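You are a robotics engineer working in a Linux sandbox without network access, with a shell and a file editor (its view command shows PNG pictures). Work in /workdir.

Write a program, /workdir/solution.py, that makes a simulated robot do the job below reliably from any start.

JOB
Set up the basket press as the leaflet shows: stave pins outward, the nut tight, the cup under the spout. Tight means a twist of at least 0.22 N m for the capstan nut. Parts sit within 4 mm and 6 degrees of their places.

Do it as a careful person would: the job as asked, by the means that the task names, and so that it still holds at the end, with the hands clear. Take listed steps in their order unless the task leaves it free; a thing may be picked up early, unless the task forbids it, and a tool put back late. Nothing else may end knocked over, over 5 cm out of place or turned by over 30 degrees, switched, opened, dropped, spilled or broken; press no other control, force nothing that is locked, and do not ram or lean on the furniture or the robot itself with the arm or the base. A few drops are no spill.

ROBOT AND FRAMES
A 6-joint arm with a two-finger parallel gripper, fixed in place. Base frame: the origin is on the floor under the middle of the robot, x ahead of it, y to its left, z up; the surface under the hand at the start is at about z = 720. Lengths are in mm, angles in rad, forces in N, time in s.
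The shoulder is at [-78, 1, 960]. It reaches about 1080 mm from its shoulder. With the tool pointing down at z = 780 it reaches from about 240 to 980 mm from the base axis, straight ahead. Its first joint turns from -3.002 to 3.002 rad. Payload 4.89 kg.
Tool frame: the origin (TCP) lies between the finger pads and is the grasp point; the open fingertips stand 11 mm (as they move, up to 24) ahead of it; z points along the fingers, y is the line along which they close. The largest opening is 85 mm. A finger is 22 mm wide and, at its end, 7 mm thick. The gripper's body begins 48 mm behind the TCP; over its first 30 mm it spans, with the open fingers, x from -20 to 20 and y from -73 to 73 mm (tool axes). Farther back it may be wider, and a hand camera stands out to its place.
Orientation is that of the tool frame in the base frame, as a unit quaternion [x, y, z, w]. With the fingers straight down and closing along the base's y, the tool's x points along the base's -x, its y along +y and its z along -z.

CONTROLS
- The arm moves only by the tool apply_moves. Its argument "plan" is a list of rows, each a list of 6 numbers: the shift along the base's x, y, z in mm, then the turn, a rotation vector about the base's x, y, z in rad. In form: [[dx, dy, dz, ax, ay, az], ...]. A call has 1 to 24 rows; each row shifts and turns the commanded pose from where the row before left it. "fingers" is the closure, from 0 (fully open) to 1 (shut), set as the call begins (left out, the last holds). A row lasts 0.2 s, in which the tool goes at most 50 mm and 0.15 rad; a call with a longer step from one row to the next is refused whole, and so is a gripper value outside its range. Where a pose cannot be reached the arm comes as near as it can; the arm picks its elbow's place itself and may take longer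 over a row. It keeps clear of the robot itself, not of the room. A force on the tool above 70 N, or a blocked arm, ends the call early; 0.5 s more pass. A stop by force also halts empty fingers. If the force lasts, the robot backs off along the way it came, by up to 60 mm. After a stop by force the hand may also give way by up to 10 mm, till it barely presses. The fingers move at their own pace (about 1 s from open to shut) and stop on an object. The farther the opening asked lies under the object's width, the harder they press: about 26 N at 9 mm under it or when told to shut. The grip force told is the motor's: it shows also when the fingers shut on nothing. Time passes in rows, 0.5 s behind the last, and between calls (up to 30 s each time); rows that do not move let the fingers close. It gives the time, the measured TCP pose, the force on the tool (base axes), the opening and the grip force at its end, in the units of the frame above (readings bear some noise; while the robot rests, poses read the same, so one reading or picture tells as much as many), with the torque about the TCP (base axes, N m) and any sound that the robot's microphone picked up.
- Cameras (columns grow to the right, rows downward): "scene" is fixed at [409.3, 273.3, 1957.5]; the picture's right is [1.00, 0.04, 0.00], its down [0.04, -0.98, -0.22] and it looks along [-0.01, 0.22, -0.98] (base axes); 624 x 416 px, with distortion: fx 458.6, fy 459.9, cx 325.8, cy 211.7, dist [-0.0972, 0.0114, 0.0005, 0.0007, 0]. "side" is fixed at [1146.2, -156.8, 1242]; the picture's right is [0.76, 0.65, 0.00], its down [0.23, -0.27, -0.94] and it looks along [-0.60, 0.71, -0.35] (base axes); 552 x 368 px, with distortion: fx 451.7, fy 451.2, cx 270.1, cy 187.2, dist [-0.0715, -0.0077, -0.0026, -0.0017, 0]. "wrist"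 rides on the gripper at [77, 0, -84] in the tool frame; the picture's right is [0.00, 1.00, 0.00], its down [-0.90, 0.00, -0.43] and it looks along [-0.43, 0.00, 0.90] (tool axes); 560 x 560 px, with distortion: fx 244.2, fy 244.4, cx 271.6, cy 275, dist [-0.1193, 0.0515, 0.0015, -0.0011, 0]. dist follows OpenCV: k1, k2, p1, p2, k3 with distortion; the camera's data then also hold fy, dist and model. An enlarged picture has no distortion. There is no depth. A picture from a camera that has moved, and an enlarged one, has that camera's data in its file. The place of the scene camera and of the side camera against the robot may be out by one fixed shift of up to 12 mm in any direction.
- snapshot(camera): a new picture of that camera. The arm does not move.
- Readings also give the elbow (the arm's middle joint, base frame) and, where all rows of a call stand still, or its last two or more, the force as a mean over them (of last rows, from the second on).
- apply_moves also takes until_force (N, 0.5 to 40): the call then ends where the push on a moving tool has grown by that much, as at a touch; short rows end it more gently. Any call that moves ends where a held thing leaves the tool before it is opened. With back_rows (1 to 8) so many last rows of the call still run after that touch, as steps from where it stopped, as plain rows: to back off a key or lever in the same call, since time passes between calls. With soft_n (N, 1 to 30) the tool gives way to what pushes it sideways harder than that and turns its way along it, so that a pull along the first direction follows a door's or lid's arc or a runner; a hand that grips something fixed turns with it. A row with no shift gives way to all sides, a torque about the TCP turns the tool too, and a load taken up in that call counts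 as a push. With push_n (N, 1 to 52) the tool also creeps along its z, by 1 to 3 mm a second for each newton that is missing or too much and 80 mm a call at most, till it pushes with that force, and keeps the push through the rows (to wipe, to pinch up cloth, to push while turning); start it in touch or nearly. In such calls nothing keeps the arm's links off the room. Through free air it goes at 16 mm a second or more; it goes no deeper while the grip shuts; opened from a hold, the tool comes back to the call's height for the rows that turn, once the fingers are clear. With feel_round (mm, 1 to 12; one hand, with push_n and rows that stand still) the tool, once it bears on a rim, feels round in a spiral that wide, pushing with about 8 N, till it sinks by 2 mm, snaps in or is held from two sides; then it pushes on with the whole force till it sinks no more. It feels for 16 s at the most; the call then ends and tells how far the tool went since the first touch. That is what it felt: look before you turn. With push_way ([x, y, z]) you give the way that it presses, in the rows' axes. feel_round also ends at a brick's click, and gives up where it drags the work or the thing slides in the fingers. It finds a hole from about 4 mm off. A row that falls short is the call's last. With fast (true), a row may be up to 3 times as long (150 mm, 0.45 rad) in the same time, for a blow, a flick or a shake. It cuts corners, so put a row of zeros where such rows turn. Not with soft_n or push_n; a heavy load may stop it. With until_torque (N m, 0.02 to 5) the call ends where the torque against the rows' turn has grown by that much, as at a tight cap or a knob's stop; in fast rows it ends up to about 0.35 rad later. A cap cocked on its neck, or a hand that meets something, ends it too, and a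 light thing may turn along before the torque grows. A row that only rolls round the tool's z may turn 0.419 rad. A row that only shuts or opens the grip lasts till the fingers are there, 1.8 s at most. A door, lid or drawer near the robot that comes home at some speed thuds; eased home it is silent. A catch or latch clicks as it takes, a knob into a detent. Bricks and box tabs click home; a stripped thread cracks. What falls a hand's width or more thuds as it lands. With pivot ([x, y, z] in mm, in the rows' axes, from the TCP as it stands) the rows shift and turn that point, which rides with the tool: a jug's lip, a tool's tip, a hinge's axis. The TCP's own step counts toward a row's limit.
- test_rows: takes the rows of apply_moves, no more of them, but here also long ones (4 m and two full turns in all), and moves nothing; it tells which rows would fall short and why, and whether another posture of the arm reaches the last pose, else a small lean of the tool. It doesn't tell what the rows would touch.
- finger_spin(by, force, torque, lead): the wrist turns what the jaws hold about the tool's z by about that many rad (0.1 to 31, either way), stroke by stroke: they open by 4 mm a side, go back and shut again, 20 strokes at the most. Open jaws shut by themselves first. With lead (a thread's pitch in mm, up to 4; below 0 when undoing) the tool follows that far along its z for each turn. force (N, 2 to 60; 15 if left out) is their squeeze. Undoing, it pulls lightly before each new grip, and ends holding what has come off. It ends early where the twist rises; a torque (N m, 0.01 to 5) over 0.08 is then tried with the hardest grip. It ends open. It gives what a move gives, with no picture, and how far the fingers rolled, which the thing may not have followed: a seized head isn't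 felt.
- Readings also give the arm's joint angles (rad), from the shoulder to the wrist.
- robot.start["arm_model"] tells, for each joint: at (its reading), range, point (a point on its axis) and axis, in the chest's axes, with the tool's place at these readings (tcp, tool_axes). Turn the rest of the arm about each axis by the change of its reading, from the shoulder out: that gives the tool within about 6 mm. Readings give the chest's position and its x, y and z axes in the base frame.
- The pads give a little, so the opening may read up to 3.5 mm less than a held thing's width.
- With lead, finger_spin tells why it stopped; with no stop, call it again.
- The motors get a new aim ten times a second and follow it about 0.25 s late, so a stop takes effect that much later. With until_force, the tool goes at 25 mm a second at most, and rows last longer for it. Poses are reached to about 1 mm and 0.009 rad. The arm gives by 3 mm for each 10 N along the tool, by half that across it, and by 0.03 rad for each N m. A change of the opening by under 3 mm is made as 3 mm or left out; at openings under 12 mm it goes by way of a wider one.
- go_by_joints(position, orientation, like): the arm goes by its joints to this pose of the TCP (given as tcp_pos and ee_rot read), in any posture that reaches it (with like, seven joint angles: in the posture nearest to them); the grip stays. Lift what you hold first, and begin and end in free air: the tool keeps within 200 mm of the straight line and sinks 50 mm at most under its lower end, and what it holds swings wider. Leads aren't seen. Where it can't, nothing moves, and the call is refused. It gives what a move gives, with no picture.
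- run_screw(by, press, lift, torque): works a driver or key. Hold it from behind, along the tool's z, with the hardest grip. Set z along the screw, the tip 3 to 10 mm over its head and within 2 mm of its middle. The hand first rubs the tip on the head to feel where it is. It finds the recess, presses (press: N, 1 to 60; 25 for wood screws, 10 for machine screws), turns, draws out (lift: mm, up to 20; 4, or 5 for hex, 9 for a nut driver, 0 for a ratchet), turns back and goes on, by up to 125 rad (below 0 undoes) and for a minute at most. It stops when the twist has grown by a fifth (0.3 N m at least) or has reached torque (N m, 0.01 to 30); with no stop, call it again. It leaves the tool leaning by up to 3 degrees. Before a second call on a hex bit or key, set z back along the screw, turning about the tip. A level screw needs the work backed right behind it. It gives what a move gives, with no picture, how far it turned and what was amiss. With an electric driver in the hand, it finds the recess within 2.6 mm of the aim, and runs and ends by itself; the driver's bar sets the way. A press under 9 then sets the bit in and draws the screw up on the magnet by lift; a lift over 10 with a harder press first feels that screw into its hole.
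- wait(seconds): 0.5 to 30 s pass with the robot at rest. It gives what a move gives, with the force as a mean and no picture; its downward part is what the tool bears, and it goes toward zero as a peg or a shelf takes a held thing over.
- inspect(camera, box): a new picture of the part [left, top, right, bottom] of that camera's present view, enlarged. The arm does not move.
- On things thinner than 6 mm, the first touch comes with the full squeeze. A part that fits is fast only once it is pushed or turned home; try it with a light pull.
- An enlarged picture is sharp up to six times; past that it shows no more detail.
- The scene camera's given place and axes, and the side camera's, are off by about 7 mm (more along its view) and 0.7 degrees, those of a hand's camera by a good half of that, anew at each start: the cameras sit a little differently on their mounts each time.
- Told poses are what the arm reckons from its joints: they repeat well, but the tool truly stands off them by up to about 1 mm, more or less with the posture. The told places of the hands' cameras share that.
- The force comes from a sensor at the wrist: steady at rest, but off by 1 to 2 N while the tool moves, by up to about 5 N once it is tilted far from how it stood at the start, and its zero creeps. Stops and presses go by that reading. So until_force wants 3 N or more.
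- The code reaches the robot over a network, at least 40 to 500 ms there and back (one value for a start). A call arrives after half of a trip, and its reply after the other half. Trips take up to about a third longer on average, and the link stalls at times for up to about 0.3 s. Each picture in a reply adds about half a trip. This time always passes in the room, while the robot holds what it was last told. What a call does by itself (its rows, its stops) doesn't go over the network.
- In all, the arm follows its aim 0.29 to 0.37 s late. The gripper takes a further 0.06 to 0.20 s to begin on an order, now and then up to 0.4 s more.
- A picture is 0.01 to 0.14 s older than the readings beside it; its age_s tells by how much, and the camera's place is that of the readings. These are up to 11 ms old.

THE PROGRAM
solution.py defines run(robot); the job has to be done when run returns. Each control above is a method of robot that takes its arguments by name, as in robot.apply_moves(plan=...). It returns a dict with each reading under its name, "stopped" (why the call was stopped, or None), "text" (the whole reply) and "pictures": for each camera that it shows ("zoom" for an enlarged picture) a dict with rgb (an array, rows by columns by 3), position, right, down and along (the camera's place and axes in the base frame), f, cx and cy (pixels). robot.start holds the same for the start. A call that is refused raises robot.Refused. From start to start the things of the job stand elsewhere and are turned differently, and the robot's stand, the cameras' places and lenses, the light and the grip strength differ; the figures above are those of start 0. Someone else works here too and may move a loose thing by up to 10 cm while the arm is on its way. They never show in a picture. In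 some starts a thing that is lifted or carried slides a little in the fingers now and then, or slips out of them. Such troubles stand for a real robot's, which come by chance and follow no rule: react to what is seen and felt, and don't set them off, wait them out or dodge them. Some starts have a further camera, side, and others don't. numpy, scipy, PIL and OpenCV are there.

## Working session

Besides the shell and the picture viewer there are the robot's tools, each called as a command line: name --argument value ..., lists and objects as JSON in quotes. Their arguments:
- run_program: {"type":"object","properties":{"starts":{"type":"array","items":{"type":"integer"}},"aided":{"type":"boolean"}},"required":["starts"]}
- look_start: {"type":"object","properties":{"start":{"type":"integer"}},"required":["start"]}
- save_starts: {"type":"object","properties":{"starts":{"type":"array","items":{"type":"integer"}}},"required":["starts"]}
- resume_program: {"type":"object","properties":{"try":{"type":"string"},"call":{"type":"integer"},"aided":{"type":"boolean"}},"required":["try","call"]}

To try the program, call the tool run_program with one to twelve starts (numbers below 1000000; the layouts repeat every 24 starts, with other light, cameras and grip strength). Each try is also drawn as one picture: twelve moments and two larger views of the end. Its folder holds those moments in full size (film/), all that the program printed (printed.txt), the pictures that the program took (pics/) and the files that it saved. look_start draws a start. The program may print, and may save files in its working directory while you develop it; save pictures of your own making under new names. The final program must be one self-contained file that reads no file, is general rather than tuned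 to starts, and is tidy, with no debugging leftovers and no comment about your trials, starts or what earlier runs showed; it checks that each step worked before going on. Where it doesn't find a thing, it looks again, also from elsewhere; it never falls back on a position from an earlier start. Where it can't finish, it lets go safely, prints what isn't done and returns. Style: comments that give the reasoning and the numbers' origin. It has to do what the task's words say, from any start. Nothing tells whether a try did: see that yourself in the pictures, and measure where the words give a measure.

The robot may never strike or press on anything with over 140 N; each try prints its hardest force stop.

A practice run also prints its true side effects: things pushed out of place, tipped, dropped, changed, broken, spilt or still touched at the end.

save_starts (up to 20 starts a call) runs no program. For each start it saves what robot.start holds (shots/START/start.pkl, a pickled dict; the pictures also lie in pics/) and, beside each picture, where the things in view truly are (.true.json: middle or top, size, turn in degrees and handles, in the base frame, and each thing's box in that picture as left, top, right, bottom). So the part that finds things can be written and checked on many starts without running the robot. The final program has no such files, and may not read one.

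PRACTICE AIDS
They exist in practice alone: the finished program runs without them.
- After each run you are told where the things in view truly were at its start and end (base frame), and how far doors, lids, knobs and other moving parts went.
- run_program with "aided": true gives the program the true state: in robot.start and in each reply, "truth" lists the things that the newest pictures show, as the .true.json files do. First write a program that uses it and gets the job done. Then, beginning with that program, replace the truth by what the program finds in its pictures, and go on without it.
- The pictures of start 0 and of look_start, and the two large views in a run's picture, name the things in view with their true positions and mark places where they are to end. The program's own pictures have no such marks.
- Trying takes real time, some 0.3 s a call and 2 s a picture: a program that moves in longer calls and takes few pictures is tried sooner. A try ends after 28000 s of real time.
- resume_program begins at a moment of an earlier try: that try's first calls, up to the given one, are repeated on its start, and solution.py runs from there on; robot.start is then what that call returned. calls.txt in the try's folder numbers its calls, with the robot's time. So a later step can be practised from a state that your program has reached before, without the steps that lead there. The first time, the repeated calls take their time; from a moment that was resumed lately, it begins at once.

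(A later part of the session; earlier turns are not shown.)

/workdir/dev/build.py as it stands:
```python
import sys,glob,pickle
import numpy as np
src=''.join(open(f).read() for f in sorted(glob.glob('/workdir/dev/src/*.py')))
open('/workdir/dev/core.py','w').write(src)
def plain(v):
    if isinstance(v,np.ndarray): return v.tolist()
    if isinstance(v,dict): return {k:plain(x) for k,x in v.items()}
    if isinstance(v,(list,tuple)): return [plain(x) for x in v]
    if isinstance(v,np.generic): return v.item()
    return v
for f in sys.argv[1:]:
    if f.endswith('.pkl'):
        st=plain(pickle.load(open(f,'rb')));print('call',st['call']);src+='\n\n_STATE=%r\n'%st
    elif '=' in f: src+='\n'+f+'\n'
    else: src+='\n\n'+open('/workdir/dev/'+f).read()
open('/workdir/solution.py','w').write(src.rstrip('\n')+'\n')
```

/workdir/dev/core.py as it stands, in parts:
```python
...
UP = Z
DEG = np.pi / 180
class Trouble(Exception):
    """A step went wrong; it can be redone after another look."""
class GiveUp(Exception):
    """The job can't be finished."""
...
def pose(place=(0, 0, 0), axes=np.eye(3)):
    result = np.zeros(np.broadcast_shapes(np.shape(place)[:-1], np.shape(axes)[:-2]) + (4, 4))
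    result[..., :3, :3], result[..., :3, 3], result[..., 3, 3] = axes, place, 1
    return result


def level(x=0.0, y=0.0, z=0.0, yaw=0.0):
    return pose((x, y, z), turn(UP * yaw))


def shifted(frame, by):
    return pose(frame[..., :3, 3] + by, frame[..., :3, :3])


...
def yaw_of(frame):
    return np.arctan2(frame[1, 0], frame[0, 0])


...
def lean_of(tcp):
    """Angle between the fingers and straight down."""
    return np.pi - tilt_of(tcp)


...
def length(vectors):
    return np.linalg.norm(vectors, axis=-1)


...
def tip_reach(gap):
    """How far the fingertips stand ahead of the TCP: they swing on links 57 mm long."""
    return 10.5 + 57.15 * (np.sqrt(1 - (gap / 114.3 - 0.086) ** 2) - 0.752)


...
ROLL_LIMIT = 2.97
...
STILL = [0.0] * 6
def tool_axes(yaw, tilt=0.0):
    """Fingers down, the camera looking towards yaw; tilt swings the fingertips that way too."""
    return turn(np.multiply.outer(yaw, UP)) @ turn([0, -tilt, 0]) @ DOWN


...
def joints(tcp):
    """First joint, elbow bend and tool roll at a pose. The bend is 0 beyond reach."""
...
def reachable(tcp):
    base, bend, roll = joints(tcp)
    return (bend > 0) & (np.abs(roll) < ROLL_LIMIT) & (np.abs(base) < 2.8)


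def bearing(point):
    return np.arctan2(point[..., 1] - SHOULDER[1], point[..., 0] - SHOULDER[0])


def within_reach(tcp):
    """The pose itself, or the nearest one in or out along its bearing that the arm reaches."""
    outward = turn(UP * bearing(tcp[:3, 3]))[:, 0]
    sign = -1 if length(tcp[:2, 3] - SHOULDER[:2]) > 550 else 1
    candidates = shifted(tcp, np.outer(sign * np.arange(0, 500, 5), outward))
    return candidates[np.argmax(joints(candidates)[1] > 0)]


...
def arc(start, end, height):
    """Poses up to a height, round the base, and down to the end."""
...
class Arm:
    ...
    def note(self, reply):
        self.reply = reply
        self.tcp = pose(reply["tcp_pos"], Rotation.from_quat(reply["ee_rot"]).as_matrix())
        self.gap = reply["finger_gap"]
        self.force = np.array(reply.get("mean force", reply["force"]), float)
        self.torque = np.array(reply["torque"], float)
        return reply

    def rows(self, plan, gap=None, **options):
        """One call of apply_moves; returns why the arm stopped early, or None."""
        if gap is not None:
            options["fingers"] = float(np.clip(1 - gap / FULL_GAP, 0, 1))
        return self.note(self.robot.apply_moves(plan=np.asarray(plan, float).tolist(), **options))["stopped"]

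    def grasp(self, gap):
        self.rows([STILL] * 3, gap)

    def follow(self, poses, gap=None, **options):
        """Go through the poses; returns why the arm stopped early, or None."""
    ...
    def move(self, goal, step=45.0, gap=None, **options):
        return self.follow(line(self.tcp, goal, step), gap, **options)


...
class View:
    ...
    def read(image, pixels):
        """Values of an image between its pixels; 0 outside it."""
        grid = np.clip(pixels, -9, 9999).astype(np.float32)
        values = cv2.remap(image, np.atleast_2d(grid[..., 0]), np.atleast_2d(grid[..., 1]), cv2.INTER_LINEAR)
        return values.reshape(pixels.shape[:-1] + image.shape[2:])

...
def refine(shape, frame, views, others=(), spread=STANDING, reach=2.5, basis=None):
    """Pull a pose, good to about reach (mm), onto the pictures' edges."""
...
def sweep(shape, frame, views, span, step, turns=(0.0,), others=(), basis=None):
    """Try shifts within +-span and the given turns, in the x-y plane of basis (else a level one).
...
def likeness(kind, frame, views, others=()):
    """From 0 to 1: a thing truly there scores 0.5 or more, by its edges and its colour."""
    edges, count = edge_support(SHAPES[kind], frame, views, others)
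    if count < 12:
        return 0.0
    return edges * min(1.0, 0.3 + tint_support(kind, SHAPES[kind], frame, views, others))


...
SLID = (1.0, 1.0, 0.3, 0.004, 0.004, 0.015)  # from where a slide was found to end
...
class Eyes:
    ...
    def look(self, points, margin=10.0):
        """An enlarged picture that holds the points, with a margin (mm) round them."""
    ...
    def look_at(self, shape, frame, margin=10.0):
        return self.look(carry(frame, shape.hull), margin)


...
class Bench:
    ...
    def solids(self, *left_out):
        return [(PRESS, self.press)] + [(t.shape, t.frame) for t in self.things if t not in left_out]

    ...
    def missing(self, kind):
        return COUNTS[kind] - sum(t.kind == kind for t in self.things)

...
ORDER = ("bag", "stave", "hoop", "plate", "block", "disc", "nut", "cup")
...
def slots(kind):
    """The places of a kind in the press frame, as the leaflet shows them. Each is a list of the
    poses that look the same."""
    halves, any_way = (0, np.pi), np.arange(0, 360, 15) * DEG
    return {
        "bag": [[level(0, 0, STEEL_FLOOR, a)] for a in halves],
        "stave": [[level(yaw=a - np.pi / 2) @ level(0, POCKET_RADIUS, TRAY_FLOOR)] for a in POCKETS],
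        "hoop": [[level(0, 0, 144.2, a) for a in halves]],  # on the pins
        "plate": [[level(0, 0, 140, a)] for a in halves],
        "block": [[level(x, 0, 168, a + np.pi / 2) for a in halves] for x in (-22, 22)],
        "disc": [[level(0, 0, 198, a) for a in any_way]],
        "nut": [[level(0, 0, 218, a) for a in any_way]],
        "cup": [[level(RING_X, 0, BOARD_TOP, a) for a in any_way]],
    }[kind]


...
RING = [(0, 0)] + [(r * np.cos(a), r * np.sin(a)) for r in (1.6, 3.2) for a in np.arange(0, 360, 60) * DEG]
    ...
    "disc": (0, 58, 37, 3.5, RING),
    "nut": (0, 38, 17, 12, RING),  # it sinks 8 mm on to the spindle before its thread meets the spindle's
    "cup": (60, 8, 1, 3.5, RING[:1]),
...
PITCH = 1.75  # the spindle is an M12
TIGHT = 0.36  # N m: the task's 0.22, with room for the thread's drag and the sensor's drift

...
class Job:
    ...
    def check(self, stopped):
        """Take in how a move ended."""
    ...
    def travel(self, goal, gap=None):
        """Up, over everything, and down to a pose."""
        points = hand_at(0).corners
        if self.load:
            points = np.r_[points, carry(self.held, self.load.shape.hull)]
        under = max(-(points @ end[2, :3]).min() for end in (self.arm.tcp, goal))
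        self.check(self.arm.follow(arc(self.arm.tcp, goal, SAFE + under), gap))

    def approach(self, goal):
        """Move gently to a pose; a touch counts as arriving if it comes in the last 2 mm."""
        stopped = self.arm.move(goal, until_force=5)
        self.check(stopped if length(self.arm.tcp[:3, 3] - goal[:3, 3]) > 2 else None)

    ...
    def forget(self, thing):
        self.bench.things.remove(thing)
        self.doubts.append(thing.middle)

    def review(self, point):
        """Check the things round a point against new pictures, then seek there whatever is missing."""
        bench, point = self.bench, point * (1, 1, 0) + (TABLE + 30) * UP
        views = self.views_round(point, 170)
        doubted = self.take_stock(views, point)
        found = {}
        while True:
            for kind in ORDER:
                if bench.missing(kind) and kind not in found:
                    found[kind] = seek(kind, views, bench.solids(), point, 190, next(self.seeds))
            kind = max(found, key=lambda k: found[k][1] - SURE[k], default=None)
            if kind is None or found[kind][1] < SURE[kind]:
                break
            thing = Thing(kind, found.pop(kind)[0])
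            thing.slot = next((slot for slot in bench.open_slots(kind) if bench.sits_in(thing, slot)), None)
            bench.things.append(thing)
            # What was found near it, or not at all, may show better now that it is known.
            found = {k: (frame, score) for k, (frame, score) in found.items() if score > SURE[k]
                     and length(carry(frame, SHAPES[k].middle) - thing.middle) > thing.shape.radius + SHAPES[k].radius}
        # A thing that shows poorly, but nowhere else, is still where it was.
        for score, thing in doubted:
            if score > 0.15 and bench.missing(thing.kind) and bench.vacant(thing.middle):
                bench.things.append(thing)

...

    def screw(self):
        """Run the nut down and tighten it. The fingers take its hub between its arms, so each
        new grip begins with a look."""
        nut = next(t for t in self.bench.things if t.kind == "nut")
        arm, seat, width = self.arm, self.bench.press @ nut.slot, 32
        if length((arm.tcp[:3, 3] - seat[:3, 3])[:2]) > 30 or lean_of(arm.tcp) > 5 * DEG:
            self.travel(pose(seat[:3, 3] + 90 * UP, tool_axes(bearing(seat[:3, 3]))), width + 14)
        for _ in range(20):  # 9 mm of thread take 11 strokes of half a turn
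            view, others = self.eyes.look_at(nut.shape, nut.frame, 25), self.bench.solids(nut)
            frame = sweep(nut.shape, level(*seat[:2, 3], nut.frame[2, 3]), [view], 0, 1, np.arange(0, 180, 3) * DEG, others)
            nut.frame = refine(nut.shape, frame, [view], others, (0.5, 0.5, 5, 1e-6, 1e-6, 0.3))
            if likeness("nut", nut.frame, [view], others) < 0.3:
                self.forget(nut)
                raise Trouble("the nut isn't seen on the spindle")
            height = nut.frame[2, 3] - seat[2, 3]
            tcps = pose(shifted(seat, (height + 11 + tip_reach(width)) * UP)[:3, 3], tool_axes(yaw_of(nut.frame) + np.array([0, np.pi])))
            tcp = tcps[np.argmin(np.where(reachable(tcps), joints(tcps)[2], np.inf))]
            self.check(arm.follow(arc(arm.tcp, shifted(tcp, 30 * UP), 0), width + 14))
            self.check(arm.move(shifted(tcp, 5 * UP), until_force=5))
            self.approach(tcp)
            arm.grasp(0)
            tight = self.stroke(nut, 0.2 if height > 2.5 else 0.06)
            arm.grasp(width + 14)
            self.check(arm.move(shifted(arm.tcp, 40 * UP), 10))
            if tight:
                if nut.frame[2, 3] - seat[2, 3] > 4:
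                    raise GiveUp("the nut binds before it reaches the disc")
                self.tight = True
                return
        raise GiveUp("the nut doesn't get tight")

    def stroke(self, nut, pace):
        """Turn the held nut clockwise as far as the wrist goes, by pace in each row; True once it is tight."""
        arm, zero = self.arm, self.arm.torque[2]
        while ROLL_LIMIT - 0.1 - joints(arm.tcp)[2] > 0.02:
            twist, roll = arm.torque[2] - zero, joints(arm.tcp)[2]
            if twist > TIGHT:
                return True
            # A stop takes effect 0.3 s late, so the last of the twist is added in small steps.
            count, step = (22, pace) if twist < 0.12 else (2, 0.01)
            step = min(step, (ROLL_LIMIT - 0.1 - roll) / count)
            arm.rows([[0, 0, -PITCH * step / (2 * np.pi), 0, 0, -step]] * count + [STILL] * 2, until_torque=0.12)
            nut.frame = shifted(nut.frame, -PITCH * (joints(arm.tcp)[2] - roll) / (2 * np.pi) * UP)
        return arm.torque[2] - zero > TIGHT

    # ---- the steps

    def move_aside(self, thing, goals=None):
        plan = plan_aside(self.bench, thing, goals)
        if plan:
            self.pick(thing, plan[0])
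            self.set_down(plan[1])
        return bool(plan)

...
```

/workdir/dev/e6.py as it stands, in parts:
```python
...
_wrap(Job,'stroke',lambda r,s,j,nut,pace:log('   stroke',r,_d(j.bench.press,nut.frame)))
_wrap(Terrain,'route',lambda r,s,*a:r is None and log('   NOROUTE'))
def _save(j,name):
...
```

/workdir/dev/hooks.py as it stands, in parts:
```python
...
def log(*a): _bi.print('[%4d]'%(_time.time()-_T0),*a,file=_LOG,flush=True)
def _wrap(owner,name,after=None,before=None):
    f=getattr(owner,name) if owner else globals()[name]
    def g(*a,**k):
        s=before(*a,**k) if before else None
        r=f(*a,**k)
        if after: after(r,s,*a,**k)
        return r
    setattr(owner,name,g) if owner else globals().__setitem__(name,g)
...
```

View /tmp/a.png

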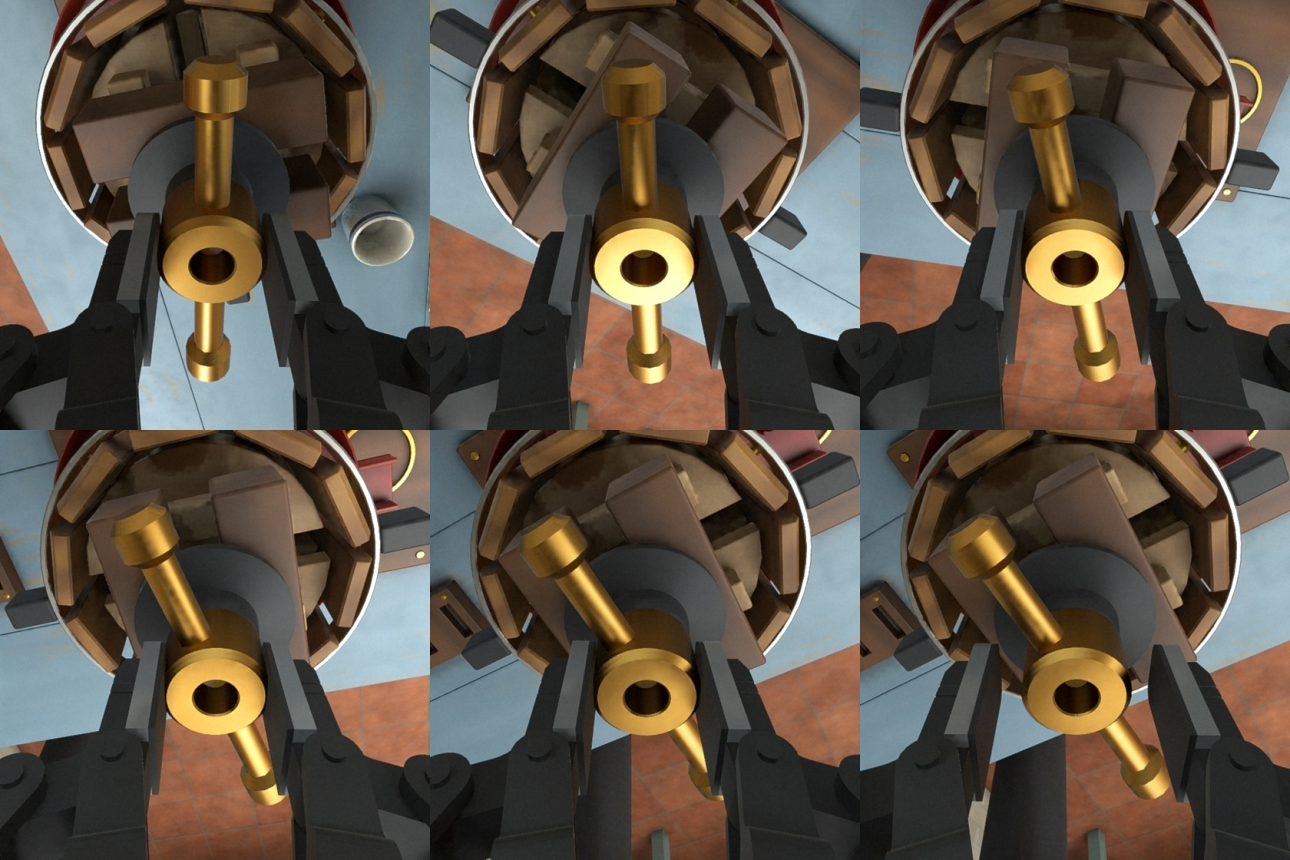

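```bash
cd /workdir/dev
python3 - <<'EOF'
p='src/60_job.py';s=open(p).read()
a=s.index("    def screw(self):");b=s.index("    # ---- the steps")
s=s[:a]+'''    def screw(self):
        """Run the nut down and tighten it. The fingers take its hub between its arms, so each
        new grip begins with a look."""
        nut = next(t for t in self.bench.things if t.kind == "nut")
        arm, seat, opening = self.arm, self.bench.press @ nut.slot, 44
        if length((arm.tcp[:3, 3] - seat[:3, 3])[:2]) > 30 or lean_of(arm.tcp) > 5 * DEG:
            self.travel(within_reach(pose(seat[:3, 3] + 80 * UP, tool_axes(bearing(seat[:3, 3])))), opening)
        for _ in range(20):  # 10 mm of thread take 12 strokes of half a turn
            view, others = self.eyes.look_at(nut.shape, nut.frame, 25), self.bench.solids(nut)
            frame = sweep(nut.shape, level(*seat[:2, 3], nut.frame[2, 3]), [view], 0, 1, np.arange(0, 180, 3) * DEG, others)
            nut.frame = refine(nut.shape, frame, [view], others, (0.5, 0.5, 5, 1e-6, 1e-6, 0.3))
            if likeness("nut", nut.frame, [view], others) < 0.3:
                self.forget(nut)
                raise Trouble("the nut isn't seen on the spindle")
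            # The pads sit firmest a sixteenth of a turn clockwise from square to the arms, where the hub
            # is narrowest. Should they slip from there, they come up against the arms and drive those.
            place = (*seat[:2, 3], nut.frame[2, 3] + 11 + tip_reach(30))
            tcps = pose(place, tool_axes(yaw_of(nut.frame) + np.array([-22.5, 157.5]) * DEG))
            tcp = tcps[np.argmin(np.where(reachable(tcps), joints(tcps)[2], np.inf))]
            self.check(arm.follow(arc(arm.tcp, shifted(tcp, 30 * UP), 0), opening))
            self.check(arm.move(shifted(tcp, 5 * UP), until_force=5))
            self.approach(tcp)
            tight = self.stroke(nut, 0.2 if nut.frame[2, 3] - seat[2, 3] > 2.5 else 0.08)
            arm.grasp(opening)
            self.check(arm.move(shifted(arm.tcp, 40 * UP), 10))
            if tight:
                if nut.frame[2, 3] - seat[2, 3] > 4:
                    raise GiveUp("the nut binds before it reaches the disc")
                self.tight = True
                return
        raise GiveUp("the nut doesn't get tight")

    def twist(self):
        """The torque about the vertical, as the mean of four readings; one alone is off by 0.02 N m."""
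        return np.mean([self.arm.note(self.robot.wait(seconds=0.5))["torque"][2] for _ in range(4)])

    def stroke(self, nut, pace):
        """Grip the nut and turn it clockwise as far as the wrist goes, by pace in each row; True once it is tight."""
        arm, zero, careful = self.arm, self.twist(), 0
        arm.grasp(0)
        for _ in range(70):
            roll = joints(arm.tcp)[2]
            if roll > ROLL_LIMIT - 0.13:
                break
            # A stop takes effect 0.3 s late, and leaves no twist to read. So after one, the nut is
            # turned in steps of 0.04 rad, which add 0.05 N m each once it bears on the disc.
            count, step, options = (2, 0.02, {}) if careful else (22, pace, {"until_torque": 0.13})
            step = min(step, (ROLL_LIMIT - 0.1 - roll) / count)
            stopped = arm.rows([[0, 0, -PITCH * step / (2 * np.pi), 0, 0, -step]] * count + [STILL] * 2, **options)
            careful = 20 if stopped else max(0, careful - 1)
            nut.frame = shifted(nut.frame, -PITCH * (joints(arm.tcp)[2] - roll) / (2 * np.pi) * UP)
            if arm.torque[2] - zero > TIGHT - 0.03 and self.twist() - zero > TIGHT:
                return True
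        return False

'''+s[b:]
s=s.replace("TIGHT = 0.36  # N m: the task's 0.22, with room for the thread's drag and the sensor's drift","TIGHT = 0.32  # N m: the task's 0.22, with room for the thread's drag (0.04) and the sensor's noise")
s=s.replace('''        while True:
            for kind in ORDER:
                if bench.missing(kind) and kind not in found:''','''        for _ in range(sum(map(bench.missing, ORDER))):
            for kind in ORDER:
                if bench.missing(kind) and kind not in found:''')
open(p,'w').write(s)
p='src/50_plan.py';s=open(p).read()
s=s.replace('''"nut": [[level(0, 0, 218, a)''','''"nut": [[level(0, 0, 217, a)''')
s=s.replace('''    "nut": (0, 38, 17, 12, RING),''','''    "nut": (0, 39, 18, 13, RING),''')
open(p,'w').write(s)
p='e6.py';s=open(p).read()
s=s.replace("_wrap(Terrain,'route'","_wrap(Job,'twist',lambda r,s,j:log('   twist %.3f'%r,'gap',j.arm.gap))\n_wrap(Terrain,'route'")
open(p,'w').write(s)
EOF
grep -n "while " src/*.py; python3 build.py hooks.py e6.py; python3 lint.py core.py | grep -v "unused local"
```

```text
src/30_arm.py:135:        while poses:
src/50_plan.py:274:    while len(spots) < count and merit.max() > -np.inf:
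src/50_plan.py:449:        while nodes[-1] != target:
src/60_job.py:488:        while self.doubts:
unused globals ['ALONG_X', 'NUT_ARM']
no attr self.__dict__ 513
unused methods []
long lines [1010, 1042, 1065, 1073, 1218, 1247, 1251, 1434, 1462, 1467, 1580, 1583, 1623, 1688, 1850, 1853, 2049, 2090]
```

run_program --starts '[1,2,3,4,5,7]'

```text
start 1: the program ran to its end; ended at 1320 s after 630 calls; force stops 0; side effects: none; picture: runs/019_start1/film.png
truly, at the start (base frame, mm): press stave middle [89.0, 603.0, 769.0], turned -135.0 degrees; press stave middle [-210.0, 740.0, 769.0], turned -179.0 degrees; press stave middle [336.0, 867.0, 769.0], turned -129.0 degrees; press stave middle [-48.0, 587.0, 769.0], turned -82.0 degrees; press stave middle [225.0, 501.0, 769.0], turned -5.0 degrees; press stave middle [-162.0, 879.0, 769.0], turned -11.0 degrees; press stave middle [-202.0, 675.0, 769.0], turned -44.0 degrees; press stave middle [142.0, 896.0, 769.0], turned -141.0 degrees; press stave middle [183.0, 629.0, 769.0], turned -4.0 degrees; press stave middle [474.0, 877.0, 769.0], turned -179.0 degrees; steel hoop middle [740.0, 730.0, 729.0], turned 178.0 degrees; pulp bag middle [181.0, 716.0, 745.0], turned -92.0 degrees; half plate middle [568.0, 544.0, 734.0], turned 166.0 degrees; pressing block middle [54.0, 513.0, 735.0], turned -113.0 degrees; pulp bag middle [239.0, 564.0, 745.0], turned 170.0 degrees; half plate middle [776.0, 574.0, 734.0], turned -7.0 degrees
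truly, at the end (base frame, mm): press stave middle [263.0, 732.0, 841.0], turned 72.0 degrees; press stave middle [330.0, 781.0, 841.0], turned 0.0 degrees; press stave middle [263.0, 688.0, 841.0], turned 108.0 degrees; press stave middle [371.0, 767.0, 841.0], turned -36.0 degrees; press stave middle [397.0, 688.0, 841.0], turned -108.0 degrees; press stave middle [397.0, 732.0, 841.0], turned -72.0 degrees; press stave middle [289.0, 653.0, 841.0], turned 144.0 degrees; press stave middle [371.0, 653.0, 841.0], turned -144.0 degrees; press stave middle [330.0, 640.0, 841.0], turned 180.0 degrees; press stave middle [288.0, 766.0, 841.0], turned 36.0 degrees; steel hoop middle [331.0, 710.0, 873.0], turned 0.0 degrees; pulp bag middle [329.0, 677.0, 835.0], turned 179.0 degrees; half plate middle [331.0, 677.0, 874.0], turned -180.0 degrees; pressing block middle [350.0, 710.0, 903.0], turned -178.0 degrees; pulp bag middle [330.0, 744.0, 835.0], turned 1.0 degrees; half plate middle [330.0, 743.0, 874.0], turned -1.0 degrees

start 2: the program ran to its end; ended at 1529 s after 847 calls; force stops 0; side effects: none; picture: runs/019_start2/film.png
truly, at the start (base frame, mm): press stave middle [641.0, 273.0, 769.0], turned -10.0 degrees; press stave middle [491.0, 202.0, 769.0], turned 119.0 degrees; press stave middle [846.0, 458.0, 769.0], turned -105.0 degrees; press stave middle [743.0, 103.0, 769.0], turned -148.0 degrees; press stave middle [834.0, 15.0, 769.0], turned 132.0 degrees; press stave middle [889.0, 472.0, 769.0], turned 96.0 degrees; press stave middle [882.0, 130.0, 769.0], turned -22.0 degrees; press stave middle [572.0, 395.0, 769.0], turned -166.0 degrees; press stave middle [856.0, -40.0, 769.0], turned -120.0 degrees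; press stave middle [519.0, 107.0, 769.0], turned 9.0 degrees; steel hoop middle [918.0, -391.0, 729.0], turned -85.0 degrees; pulp bag middle [588.0, 486.0, 745.0], turned -100.0 degrees; half plate middle [746.0, -413.0, 734.0], turned -85.0 degrees; pressing block middle [614.0, 124.0, 735.0], turned 90.0 degrees; pulp bag middle [565.0, 220.0, 745.0], turned 101.0 degrees; half plate middle [608.0, -336.0, 734.0], turned 64.0 degrees
truly, at the end (base frame, mm): press stave middle [688.0, 37.0, 841.0], turned 18.0 degrees; press stave middle [640.0, -30.0, 841.0], turned 90.0 degrees; press stave middle [731.0, -97.0, 841.0], turned -162.0 degrees; press stave middle [781.0, -29.0, 841.0], turned -90.0 degrees; press stave middle [653.0, 11.0, 841.0], turned 54.0 degrees; press stave middle [767.0, -72.0, 841.0], turned -126.0 degrees; press stave middle [653.0, -71.0, 841.0], turned 126.0 degrees; press stave middle [688.0, -96.0, 841.0], turned 162.0 degrees; press stave middle [767.0, 12.0, 841.0], turned -54.0 degrees; press stave middle [731.0, 38.0, 841.0], turned -18.0 degrees; steel hoop middle [711.0, -32.0, 873.0], turned 90.0 degrees; pulp bag middle [742.0, -31.0, 835.0], turned -89.0 degrees; half plate middle [743.0, -29.0, 874.0], turned -91.0 degrees; pressing block middle [709.0, -8.0, 903.0], turned 90.0 degrees; pulp bag middle [677.0, -29.0, 835.0], turned 88.0 degrees; half plate middle [677.0, -30.0, 874.0], turned 90.0 degrees

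start 3: the program ran to its end; ended at 1738 s after 525 calls; force stops 0; side effects: none; picture: runs/019_start3/film.png
truly, at the start (base frame, mm): press stave middle [438.0, 362.0, 769.0], turned -51.0 degrees; press stave middle [514.0, 41.0, 769.0], turned -39.0 degrees; press stave middle [570.0, 169.0, 769.0], turned 147.0 degrees; press stave middle [726.0, 229.0, 769.0], turned -57.0 degrees; press stave middle [824.0, 251.0, 769.0], turned -25.0 degrees; press stave middle [612.0, 136.0, 769.0], turned 160.0 degrees; press stave middle [629.0, 505.0, 769.0], turned 146.0 degrees; press stave middle [810.0, 339.0, 769.0], turned 159.0 degrees; press stave middle [394.0, 422.0, 769.0], turned 30.0 degrees; press stave middle [748.0, 299.0, 769.0], turned -100.0 degrees; steel hoop middle [1036.0, -90.0, 729.0], turned 126.0 degrees; pulp bag middle [411.0, 262.0, 745.0], turned 65.0 degrees; half plate middle [814.0, -173.0, 734.0], turned -39.0 degrees; pressing block middle [584.0, 44.0, 735.0], turned -47.0 degrees; pulp bag middle [501.0, 148.0, 745.0], turned -54.0 degrees; half plate middle [953.0, -297.0, 734.0], turned -69.0 degrees
truly, at the end (base frame, mm): press stave middle [438.0, 362.0, 769.0], turned -51.0 degrees; press stave middle [514.0, 41.0, 769.0], turned -39.0 degrees; press stave middle [570.0, 169.0, 769.0], turned 147.0 degrees; press stave middle [726.0, 229.0, 769.0], turned -57.0 degrees; press stave middle [824.0, 251.0, 769.0], turned -25.0 degrees; press stave middle [612.0, 136.0, 769.0], turned 160.0 degrees; press stave middle [629.0, 505.0, 769.0], turned 146.0 degrees; press stave middle [810.0, 339.0, 769.0], turned 159.0 degrees; press stave middle [394.0, 422.0, 769.0], turned 30.0 degrees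; press stave middle [748.0, 299.0, 769.0], turned -100.0 degrees; steel hoop middle [1036.0, -90.0, 729.0], turned 126.0 degrees; pulp bag middle [793.0, 115.0, 835.0], turned -44.0 degrees; half plate middle [814.0, -173.0, 734.0], turned -39.0 degrees; pressing block middle [584.0, 44.0, 735.0], turned -47.0 degrees; pulp bag middle [462.0, 198.0, 745.0], turned 0.0 degrees; half plate middle [953.0, -297.0, 734.0], turned -69.0 degrees

start 4: the program ran to its end; ended at 1402 s after 781 calls; force stops 0; side effects: none; picture: runs/019_start4/film.png
truly, at the start (base frame, mm): press stave middle [1.0, 861.0, 769.0], turned -145.0 degrees; press stave middle [-161.0, 502.0, 769.0], turned 46.0 degrees; press stave middle [-137.0, 754.0, 769.0], turned -176.0 degrees; press stave middle [67.0, 812.0, 769.0], turned 38.0 degrees; press stave middle [213.0, 480.0, 769.0], turned 116.0 degrees; press stave middle [-89.0, 856.0, 769.0], turned -167.0 degrees; press stave middle [-34.0, 563.0, 769.0], turned -63.0 degrees; press stave middle [-102.0, 542.0, 769.0], turned -138.0 degrees; press stave middle [208.0, 825.0, 769.0], turned -123.0 degrees; press stave middle [150.0, 661.0, 769.0], turned -175.0 degrees; steel hoop middle [711.0, 807.0, 729.0], turned 40.0 degrees; pulp bag middle [6.0, 486.0, 745.0], turned -10.0 degrees; half plate middle [512.0, 509.0, 734.0], turned 72.0 degrees; pressing block middle [125.0, 483.0, 735.0], turned 153.0 degrees; pulp bag middle [269.0, 503.0, 745.0], turned -90.0 degrees; half plate middle [773.0, 618.0, 734.0], turned -179.0 degrees
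truly, at the end (base frame, mm): press stave middle [239.0, 603.0, 841.0], turned 144.0 degrees; press stave middle [281.0, 590.0, 841.0], turned -180.0 degrees; press stave middle [280.0, 730.0, 841.0], turned -1.0 degrees; press stave middle [321.0, 717.0, 841.0], turned -36.0 degrees; press stave middle [214.0, 638.0, 841.0], turned 108.0 degrees; press stave middle [321.0, 603.0, 841.0], turned -143.0 degrees; press stave middle [348.0, 682.0, 841.0], turned -72.0 degrees; press stave middle [239.0, 717.0, 841.0], turned 36.0 degrees; press stave middle [347.0, 638.0, 841.0], turned -108.0 degrees; press stave middle [214.0, 681.0, 841.0], turned 72.0 degrees; steel hoop middle [278.0, 661.0, 873.0], turned 1.0 degrees; pulp bag middle [281.0, 693.0, 835.0], turned 1.0 degrees; half plate middle [281.0, 693.0, 874.0], turned 0.0 degrees; pressing block middle [303.0, 662.0, 903.0], turned 1.0 degrees; pulp bag middle [280.0, 627.0, 835.0], turned 180.0 degrees; half plate middle [280.0, 627.0, 874.0], turned 180.0 degrees

start 5: the program ran to its end; ended at 1813 s after 861 calls; force stops 0; side effects: none; picture: runs/019_start5/film.png
truly, at the start (base frame, mm): press stave middle [200.0, 458.0, 769.0], turned 168.0 degrees; press stave middle [431.0, 628.0, 769.0], turned -149.0 degrees; press stave middle [135.0, 541.0, 769.0], turned 89.0 degrees; press stave middle [455.0, 194.0, 769.0], turned 138.0 degrees; press stave middle [377.0, 337.0, 769.0], turned -151.0 degrees; press stave middle [527.0, 383.0, 769.0], turned -101.0 degrees; press stave middle [378.0, 600.0, 769.0], turned 156.0 degrees; press stave middle [322.0, 607.0, 769.0], turned -139.0 degrees; press stave middle [541.0, 606.0, 769.0], turned 141.0 degrees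; press stave middle [687.0, 380.0, 769.0], turned -15.0 degrees; steel hoop middle [977.0, 68.0, 729.0], turned -179.0 degrees; pulp bag middle [288.0, 378.0, 745.0], turned 70.0 degrees; half plate middle [653.0, -43.0, 734.0], turned 175.0 degrees; pressing block middle [511.0, 137.0, 735.0], turned -111.0 degrees; pulp bag middle [429.0, 279.0, 745.0], turned -130.0 degrees; half plate middle [782.0, -124.0, 734.0], turned 6.0 degrees
truly, at the end (base frame, mm): press stave middle [692.0, 201.0, 841.0], turned -117.0 degrees; press stave middle [619.0, 163.0, 841.0], turned 171.0 degrees; press stave middle [661.0, 171.0, 841.0], turned -153.0 degrees; press stave middle [699.0, 244.0, 841.0], turned -81.0 degrees; press stave middle [566.0, 266.0, 841.0], turned 63.0 degrees; press stave middle [679.0, 283.0, 841.0], turned -45.0 degrees; press stave middle [640.0, 303.0, 841.0], turned -9.0 degrees; press stave middle [560.0, 222.0, 841.0], turned 99.0 degrees; press stave middle [597.0, 296.0, 841.0], turned 27.0 degrees; press stave middle [579.0, 184.0, 841.0], turned 135.0 degrees; steel hoop middle [629.0, 234.0, 873.0], turned 135.0 degrees; pulp bag middle [652.0, 258.0, 835.0], turned -42.0 degrees; half plate middle [606.0, 210.0, 874.0], turned 135.0 degrees; pressing block middle [614.0, 249.0, 903.0], turned 134.0 degrees; pulp bag middle [607.0, 210.0, 835.0], turned 133.0 degrees; half plate middle [653.0, 256.0, 874.0], turned -45.0 degrees

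start 7: the program ran to its end; ended at 1818 s after 978 calls; force stops 0; side effects: none; picture: runs/019_start7/film.png
truly, at the start (base frame, mm): press stave middle [664.0, -6.0, 769.0], turned -133.0 degrees; press stave middle [739.0, -242.0, 769.0], turned 119.0 degrees; press stave middle [867.0, 26.0, 769.0], turned -138.0 degrees; press stave middle [715.0, -86.0, 769.0], turned -67.0 degrees; press stave middle [733.0, -457.0, 769.0], turned -24.0 degrees; press stave middle [984.0, 35.0, 769.0], turned -85.0 degrees; press stave middle [1003.0, -239.0, 769.0], turned 7.0 degrees; press stave middle [785.0, -379.0, 769.0], turned -37.0 degrees; press stave middle [671.0, -164.0, 769.0], turned -71.0 degrees; press stave middle [1081.0, -235.0, 769.0], turned -121.0 degrees; steel hoop middle [265.0, -668.0, 729.0], turned 31.0 degrees; pulp bag middle [825.0, 147.0, 745.0], turned -142.0 degrees; half plate middle [310.0, -426.0, 734.0], turned -161.0 degrees; pressing block middle [496.0, -179.0, 735.0], turned 9.0 degrees; pulp bag middle [584.0, -105.0, 745.0], turned -173.0 degrees; half plate middle [163.0, -509.0, 734.0], turned -11.0 degrees
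truly, at the end (base frame, mm): press stave middle [672.0, -361.0, 841.0], turned -135.0 degrees; press stave middle [591.0, -374.0, 841.0], turned 153.0 degrees; press stave middle [559.0, -343.0, 841.0], turned 117.0 degrees; press stave middle [572.0, -262.0, 841.0], turned 45.0 degrees; press stave middle [553.0, -300.0, 841.0], turned 81.0 degrees; press stave middle [612.0, -242.0, 841.0], turned 9.0 degrees; press stave middle [654.0, -248.0, 841.0], turned -28.0 degrees; press stave middle [633.0, -381.0, 841.0], turned -171.0 degrees; press stave middle [692.0, -322.0, 841.0], turned -99.0 degrees; press stave middle [685.0, -279.0, 841.0], turned -63.0 degrees; steel hoop middle [623.0, -311.0, 873.0], turned -135.0 degrees; pulp bag middle [600.0, -287.0, 835.0], turned 44.0 degrees; half plate middle [600.0, -287.0, 874.0], turned 45.0 degrees; pressing block middle [607.0, -326.0, 903.0], turned 46.0 degrees; pulp bag middle [645.0, -335.0, 835.0], turned -134.0 degrees; half plate middle [647.0, -333.0, 874.0], turned -135.0 degrees
```

```bash
cd /workdir/runs; cat > ../dev/sumlog.sh <<'EOF'
#!/bin/bash
for d in "$@"; do echo "== $d"; grep -a "PRINT\|REVIEW\|SEARCH\|GAVE\|DONE\|FINAL\|DRAG\|NOROUTE\|Error\|seek\|doubted\|SETDOWN\|SLID\|found" $d/log.txt | cut -c1-${W:-170} | head -${N:-30}; grep -a twist $d/log.txt | tail -2 | tr '\n' ' '; echo; done
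EOF
chmod +x ../dev/sumlog.sh; ../dev/sumlog.sh 019_start{1,2,4,5,7}
```

```text
== 019_start1
[ 118] found {} 23
[ 169]   SETDOWN [-517.09 -150.71   -0.  ] tilt 0 call 61
[ 218]    load SLID [ 0.49  1.35  0.14 -0.25 -0.    0.89] v005
[ 268]   SETDOWN [-549.9 -178.4    0. ] tilt 0 call 102
[ 730]   SETDOWN [-175. -145.    0.] tilt 0 call 371
[ 740]    load SLID [-0.1  -2.55  0.65 -1.28  0.1  -0.04] v052
[ 936]    load SLID [-3.31 -0.04 -9.26 -0.24  8.57 -0.25] v071
[ 942]    load SLID [-2.28 -1.4  -0.68  0.17  2.89 -1.84] v072
[1365]   SETDOWN [-190. -145.    0.] tilt 0 call 503
[1749]   SETDOWN [-190. -145.    0.] tilt 0 call 520
[2131]   SETDOWN [-190. -145.    0.] tilt 0 call 537
[2497]   SETDOWN [-190. -145.    0.] tilt 0 call 554
[2849]   SETDOWN [-190. -145.    0.] tilt 0 call 571
[3219]   SETDOWN [-190. -145.    0.] tilt 0 call 588
[3579]   SETDOWN [-190. -145.    0.] tilt 0 call 605
[3947]   SETDOWN [-190. -145.    0.] tilt 0 call 622
    if _time.time()-_T0>_LIMIT[0]: raise RuntimeError('dev time guard')
RuntimeError: dev time guard

== 019_start2
[ 110] found {} 23
[ 165]    load SLID [-1.75  0.21  0.5   0.02  1.35  0.47] v003
[ 201]    load SLID [ 0.4   1.38 -0.2   0.35  0.    0.72] v006
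[ 379] PRINT Trying again: the stave has left the fingers.
[ 379] REVIEW [-107.4   -36.19  147.48] call 178
[ 408]    seek stave [-120.87   42.55   17.32] tilt 90 score 0.58 v023
[ 504]    load SLID [-0.29  1.01 -7.83  0.29  0.4  -0.08] v029
[ 711]   SETDOWN [-265. -145.    0.] tilt 0 call 358
[ 717]    load SLID [ 0.37 -0.71  1.29 -0.08 -0.21 -0.17] v044
[ 725] REVIEW [-265. -145.   49.] call 365
[ 750]    seek stave [-265.7  -145.36   49.  ] tilt 0 score 0.86 v045
[ 820]   SETDOWN [-550. -115.    0.] tilt 0 call 425
[1049]    load SLID [ 3.84  0.36 -6.68 -0.39 -7.85 -0.06] v070
[1056]    load SLID [-2.25 -0.46  6.91 -0.03  7.73  0.03] v071
[1705] FINAL True [('hoop', [-2.0, -0.8, -0.2, 0.1, 0.1, -0.2]), ('block', [-0.7, 0.4, -0.5, -0.5, -0.1, -0.5]), ('block', [-0.2, 0.1, 0.0, 0.4, -0.8, -0.5]), ('cup', [1.
[1705] DONE
[1615]    twist 0.297 gap 29.6 [1632]    twist 0.358 gap 29.6 
== 019_start4
[  97] found {} 23
[ 410]    load SLID [-0.32 -0.2  -8.76 -0.79  0.52  0.33] v026
[ 571]    load SLID [-0.54 -2.46 -9.2  -1.19 -0.7  -0.27] v042
[ 652]    load SLID [ 1.28 -0.99 -5.11  0.12  2.91 -0.5 ] v051
[ 665] PRINT Trying again: the hoop isn't seen in its place.
[ 665] REVIEW [ -1.43   2.64 153.3 ] call 347
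[ 701]    seek hoop [ -1.58   1.76 153.48] tilt 0 score 0.73 v053
[ 734] PRINT Trying again: the plate has left the fingers.
[ 734] REVIEW [ 16.34 124.71 189.6 ] call 371
[ 763]    seek plate [ 45.76 145.69  14.05] tilt 0 score 0.79 v055
[ 799]    load SLID [ 1.53  0.03 -0.91 -0.36 -3.81  0.01] v057
[1002] PRINT Trying again: the nut has left the fingers.
[1002] REVIEW [-260.78  179.53   42.4 ] call 511
[1032]    seek nut [-331.68  180.94   13.5 ] tilt 0 score 0.65 v077
[1567] FINAL True [('block', [-0.8, 0.7, -0.3, 0.2, -0.5, 0.4]), ('block', [-2.1, 0.8, -0.5, -0.0, -0.2, 0.7]), ('cup', [1.0, -1.5, 0.3, -0.1, -0.1, -0.6]), ('hoop', [-1.
[1567] DONE
[1481]    twist 0.228 gap 29.7 [1495]    twist 0.350 gap 29.7 
== 019_start5
[ 128] found {} 23
[ 200] PRINT Trying again: the bag isn't seen in its place.
[ 200] REVIEW [ -3.25 -34.78 113.4 ] call 77
[ 236]    seek bag [ -2.25 -35.04 114.04] tilt 1 score 0.74 v005
[ 341]    load SLID [ 0.53  1.86 -0.08  0.14  0.    0.97] v011
[ 452]    load SLID [ 6.45  0.09 -2.83 -0.06 -3.34 -0.14] v019
[ 559]    load SLID [ 0.   -1.69  0.01 -0.65 -0.    0.07] v027
[ 897]    load SLID [ 1.41 -0.18  0.38 -0.03  0.08  0.04] v055
[ 937] PRINT Trying again: the fingers closed to 0.0 mm on the plate.
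[ 937] REVIEW [ 361.03 -143.94   14.05] call 425
[ 978]    seek plate [ 456.95 -122.75   14.05] tilt 0 score 0.82 v059
[1120]    load SLID [-1.37  0.08 -4.21 -0.23  4.69  0.13] v069
[1128]    load SLID [ 3.62  0.63  1.43  0.08 -3.04  0.2 ] v070
[2017] FINAL True [('hoop', [-1.1, 0.0, 0.9, 0.1, -0.1, 0.3]), ('block', [-1.6, -1.6, 0.5, -1.4, -0.1, -0.8]), ('block', [-0.4, 0.3, 1.2, 0.6, 0.3, -0.6]), ('cup', [-1.4,
[2017] DONE
[1918]    twist 0.285 gap 32.0 [1933]    twist 0.445 gap 32.0 
== 019_start7
[ 112] found {} 23
[ 152]    load SLID [-0.19  1.25 -0.2   0.35 -0.   -0.33] v002
[ 294] PRINT Trying again: the stave has left the fingers.
[ 294] REVIEW [ -75.57 -116.09   71.72] call 130
[ 326]    seek stave [ -56.57 -115.12   14.21] tilt 82 score 0.63 v014
[ 349]   SETDOWN [255.36 -29.66   5.  ] tilt 90 call 152
[ 357] PRINT Trying again: the hand met something on its way.
[ 360]   SETDOWN [255.36 -29.66   5.  ] tilt 90 call 157
[ 364] PRINT Trying again: the hand met something on its way.
[ 366]   SETDOWN [255.36 -29.66   5.  ] tilt 90 call 162
[ 371] PRINT Trying again: the hand met something on its way.
[ 374]   SETDOWN [255.36 -29.66   5.  ] tilt 90 call 167
[ 383] REVIEW [290.   5.   5.] call 174
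[ 410]    seek stave [293.1    3.08  10.07] tilt 84 score 0.87 v022
[ 430]   SETDOWN [290.   5.   0.] tilt 0 call 196
[ 435] PRINT Trying again: the stave has left the fingers.
[ 435] REVIEW [292.58   5.37  71.09] call 197
[ 466]    seek stave [311.48  14.92  10.05] tilt 83 score 0.79 v023
[ 481]   SETDOWN [290.  20.   0.] tilt 0 call 219
[ 484] PRINT Trying again: the stave has left the fingers.
[ 484] REVIEW [311.64  13.75  60.56] call 220
[ 512]    seek stave [309.79  15.05  10.29] tilt 83 score 0.79 v024
[ 528]   SETDOWN [290.  20.   0.] tilt 0 call 242
[ 546] REVIEW [290.  20.  49.] call 250
[ 570]    seek stave [290.15  20.42  49.  ] tilt 0 score 0.84 v026
[ 672]    load SLID [ 0.07  0.01 -1.79  0.23  0.43 -0.04] v037
[ 709]    load SLID [-0.41 -0.63 -3.38 -0.27  0.48  0.16] v040
[ 848]   SETDOWN [-385. -145.    0.] tilt 0 call 429
[ 916] PRINT Trying again: the stave needs another grip.
[ 928]   SETDOWN [-385. -145.    0.] tilt 0 call 478
[1907]    twist 0.300 gap 29.7 [1925]    twist 0.392 gap 29.7 
```

```bash
cd /workdir/runs; head -70 019_start3/log.txt | cut -c1-200; tail -5 019_start3/log.txt | cut -c1-200
```

```text
[   0]   tray (array([756.,  91., 720.]), 0.9399417042732239)
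[   5]   tray (array([771.,  88., 720.]), 0.8959872126579285)
[   9]   tray (array([768.,  94., 720.]), 0.9439863562583923)
[  12]   tray (array([771.,  97., 720.]), 0.9737414121627808)
[  15]   tray (array([774.,  91., 720.]), 0.8895251750946045)
[  15]   calib 0.5281935131769149 (np.float64(0.7090922467385988), 3062)
[  15] press [771.23  92.73 720.  ] -0.7850046896844486
[ 120] found {} 23
[ 120] STEP bag call 52 t 79.1
[ 128] PICK bag [-375.4  -134.59   23.4 ] tilt 0 lean 15 pad [20.78 33.1  34.9 ] w 47.6 63.6 call 52
[ 147]    fit bag moved [ 0.74  0.42  0.   -0.    0.   -0.29] score 0.66 v001
[ 154]      rows t=124 3 0 {} -> [-383.93 -111.54   46.5 ] F [-0.59 -0.77  1.02] T [-0.07, 0.08, -0.01] gap 47.2 
[ 156]   INSERT [ 0.  0. 90.] 0 call 61
[ 169]    load ok [-0.16  0.77  0.2  -0.35  0.   -0.29] v002
[ 179]    load ok [-0.03 -0.04 -0.05  0.09  0.   -0.05] v003
[ 181]    press [-0.11 -0.79  0.31]
[ 183]    lower 10.7 F [ 0.3  0.5 -1.3]
[ 186]      rows t=149 8 None {'until_force': 4} -> [ 23.84  30.71 136.6 ] F [0.4 1.  1.1] T [-0.04, 0.02, 0.06] gap 47.2 stopped in row 8: touch
[ 186]    lower -0.2 F [0.4 1.  1.1]
[ 191]    fit bag moved [-0.6  -1.48 -0.   -0.   -0.    1.37] score 0.69 v004
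[ 191] STEP bag call 76 t 154.4
[ 304] PICK bag [-231.04 -150.86   23.4 ] tilt 0 lean 15 pad [ 0.  33.3 32. ] w 48 64 call 76
[ 328]    fit bag moved [-0.81 -0.12  0.    0.    0.   -0.41] score 0.66 v005
[ 335]      rows t=203 3 0 {} -> [-234.4 -150.7   43.2] F [ 0.28 -0.73 -0.37] T [0.01, 0.04, 0.01] gap 48.8 
[ 338]   SETDOWN [-271.39 -168.63    0.  ] tilt 0 call 85
[ 343]    load ok [ 0.42 -0.27  0.08 -0.14  0.    0.72] v006
[ 348]      rows t=214 13 None {'until_force': 4} -> [-297.11 -146.65   43.4 ] F [ 0.2 -0.2 -1.1] T [0.04, 0.08, 0.03] gap 48.8 stopped in row 11: touch
[ 348]    lower 0.2 F [ 0.2 -0.2 -1.1]
[ 353]    fit bag moved [-0.19  1.13  0.    0.   -0.   -0.9 ] score 0.67 v007
[ 353] STEP bag call 93 t 218.7
[ 465] PICK bag [-295.55 -143.96   23.4 ] tilt 0 lean 0 pad [ 0.  33.3 32. ] w 48 64 call 93
[ 483]    fit bag moved [ 0.37 -0.23  0.   -0.   -0.    0.03] score 0.70 v008
[ 489]      rows t=262 3 0 {} -> [-295.63 -143.89   43.7 ] F [ 0.21 -0.45  0.74] T [0.04, 0.06, 0.01] gap 48.8 
[ 492]   SETDOWN [-271.39 -168.63    0.  ] tilt 0 call 101
[ 496]    load ok [ 0.08  0.48  0.08 -0.14 -0.    0.14] v009
[ 502]      rows t=270 13 None {'until_force': 4} -> [-295.2  -145.73   43.7 ] F [ 0.7  0.4 -1.9] T [-0.07, 0.11, 0.0] gap 48.8 stopped in row 12: touch
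[ 502]    lower -0.0 F [ 0.7  0.4 -1.9]
[ 506]    fit bag moved [-1.13  0.11  0.   -0.   -0.    0.09] score 0.71 v010
[ 506] STEP bag call 109 t 275.1
[ 607] PICK bag [-295.91 -145.76   23.4 ] tilt 0 lean 0 pad [ 0.  33.3 32. ] w 48 64 call 109
[ 625]    fit bag moved [ 0.2  -0.01  0.   -0.   -0.    0.03] score 0.72 v011
[ 631]      rows t=318 3 0 {} -> [-295.49 -145.73   43.6 ] F [ 0.68 -0.16 -0.13] T [0.0, 0.12, 0.0] gap 48.8 
[ 634]   SETDOWN [-271.39 -168.63    0.  ] tilt 0 call 117
[ 637]    load ok [-0.01  0.2   0.06 -0.1   0.   -0.01] v012
[ 641]      rows t=326 14 None {'until_force': 4} -> [-294.36 -144.74   44.1 ] F [ 0.7  0.  -1.9] T [0.01, 0.11, 0.0] gap 48.8 stopped in row 12: touch
[ 641]    lower 0.5 F [ 0.7  0.  -1.9]
[ 645]    fit bag moved [ 0.21 -0.02  0.   -0.   -0.    0.12] score 0.72 v013
[ 645] STEP bag call 125 t 331.3
[ 752] PICK bag [-294.89 -144.92   23.4 ] tilt 0 lean 0 pad [ 0.  33.3 32. ] w 48 64 call 125
[ 770]    fit bag moved [ 1.69  0.32  0.   -0.   -0.   -0.17] score 0.68 v014
[ 776]      rows t=374 3 0 {} -> [-293.22 -143.47   44.2 ] F [ 0.31 -0.46  0.57] T [0.01, 0.02, 0.01] gap 48.8 
[ 779]   SETDOWN [-271.39 -168.63    0.  ] tilt 0 call 133
[ 782]    load ok [-0.01  0.29 -0.01  0.01 -0.   -0.02] v015
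[ 787]      rows t=382 14 None {'until_force': 4} -> [-294.71 -144.81   44.3 ] F [ 1.3 -1.  -2. ] T [0.14, 0.18, 0.0] gap 48.8 stopped in row 12: touch
[ 787]    lower 0.1 F [ 1.3 -1.  -2. ]
[ 792]    fit bag moved [-1.02  0.03  0.   -0.   -0.    0.11] score 0.73 v016
[ 792] STEP bag call 141 t 387.6
[ 894] PICK bag [-295.79 -145.75   23.4 ] tilt 0 lean 0 pad [ 0.  33.3 32. ] w 48 64 call 141
[ 913]    fit bag moved [-0.23  0.23  0.   -0.   -0.   -0.03] score 0.73 v017
[ 919]      rows t=430 3 0 {} -> [-295.7  -145.66   43.8 ] F [ 0.94 -0.19 -0.26] T [-0.02, 0.14, 0.0] gap 49.1 
[ 921]   SETDOWN [-271.39 -168.63    0.  ] tilt 0 call 149
[ 924]    load ok [-0.2   0.2   0.1  -0.17  0.   -0.34] v018
[ 929]      rows t=439 13 None {'until_force': 4} -> [-294.99 -145.38   44.5 ] F [ 1.2  0.5 -1.6] T [-0.07, 0.16, 0.0] gap 48.8 stopped in row 11: touch
[ 929]    lower 0.7 F [ 1.2  0.5 -1.6]
[ 933]    fit bag moved [ 0.39  0.24  0.   -0.   -0.    0.21] score 0.69 v019
[ 933] STEP bag call 157 t 444.1
[1066] PICK bag [-294.98 -144.64   23.4 ] tilt 0 lean 0 pad [ 0.  33.3 32. ] w 48 64 call 157
[1085]    fit bag moved [ 0.05 -0.11  0.   -0.   -0.   -0.02] score 0.68 v020
[1092]      rows t=486 3 0 {} -> [-295.06 -144.46   43.7 ] F [ 0.36 -0.43  0.  ] T [0.1, 0.01, 0.03] gap 48.8 
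[1094]   SETDOWN [-271.39 -168.63    0.  ] tilt 0 call 165
  File "solution.py", line 2227, in g
    if _time.time()-_T0>_LIMIT[0]: raise RuntimeError('dev time guard')
                                   ^^^^^^^^^^^^^^^^^^^^^^^^^^^^^^^^^^^^
RuntimeError: dev time guard
```

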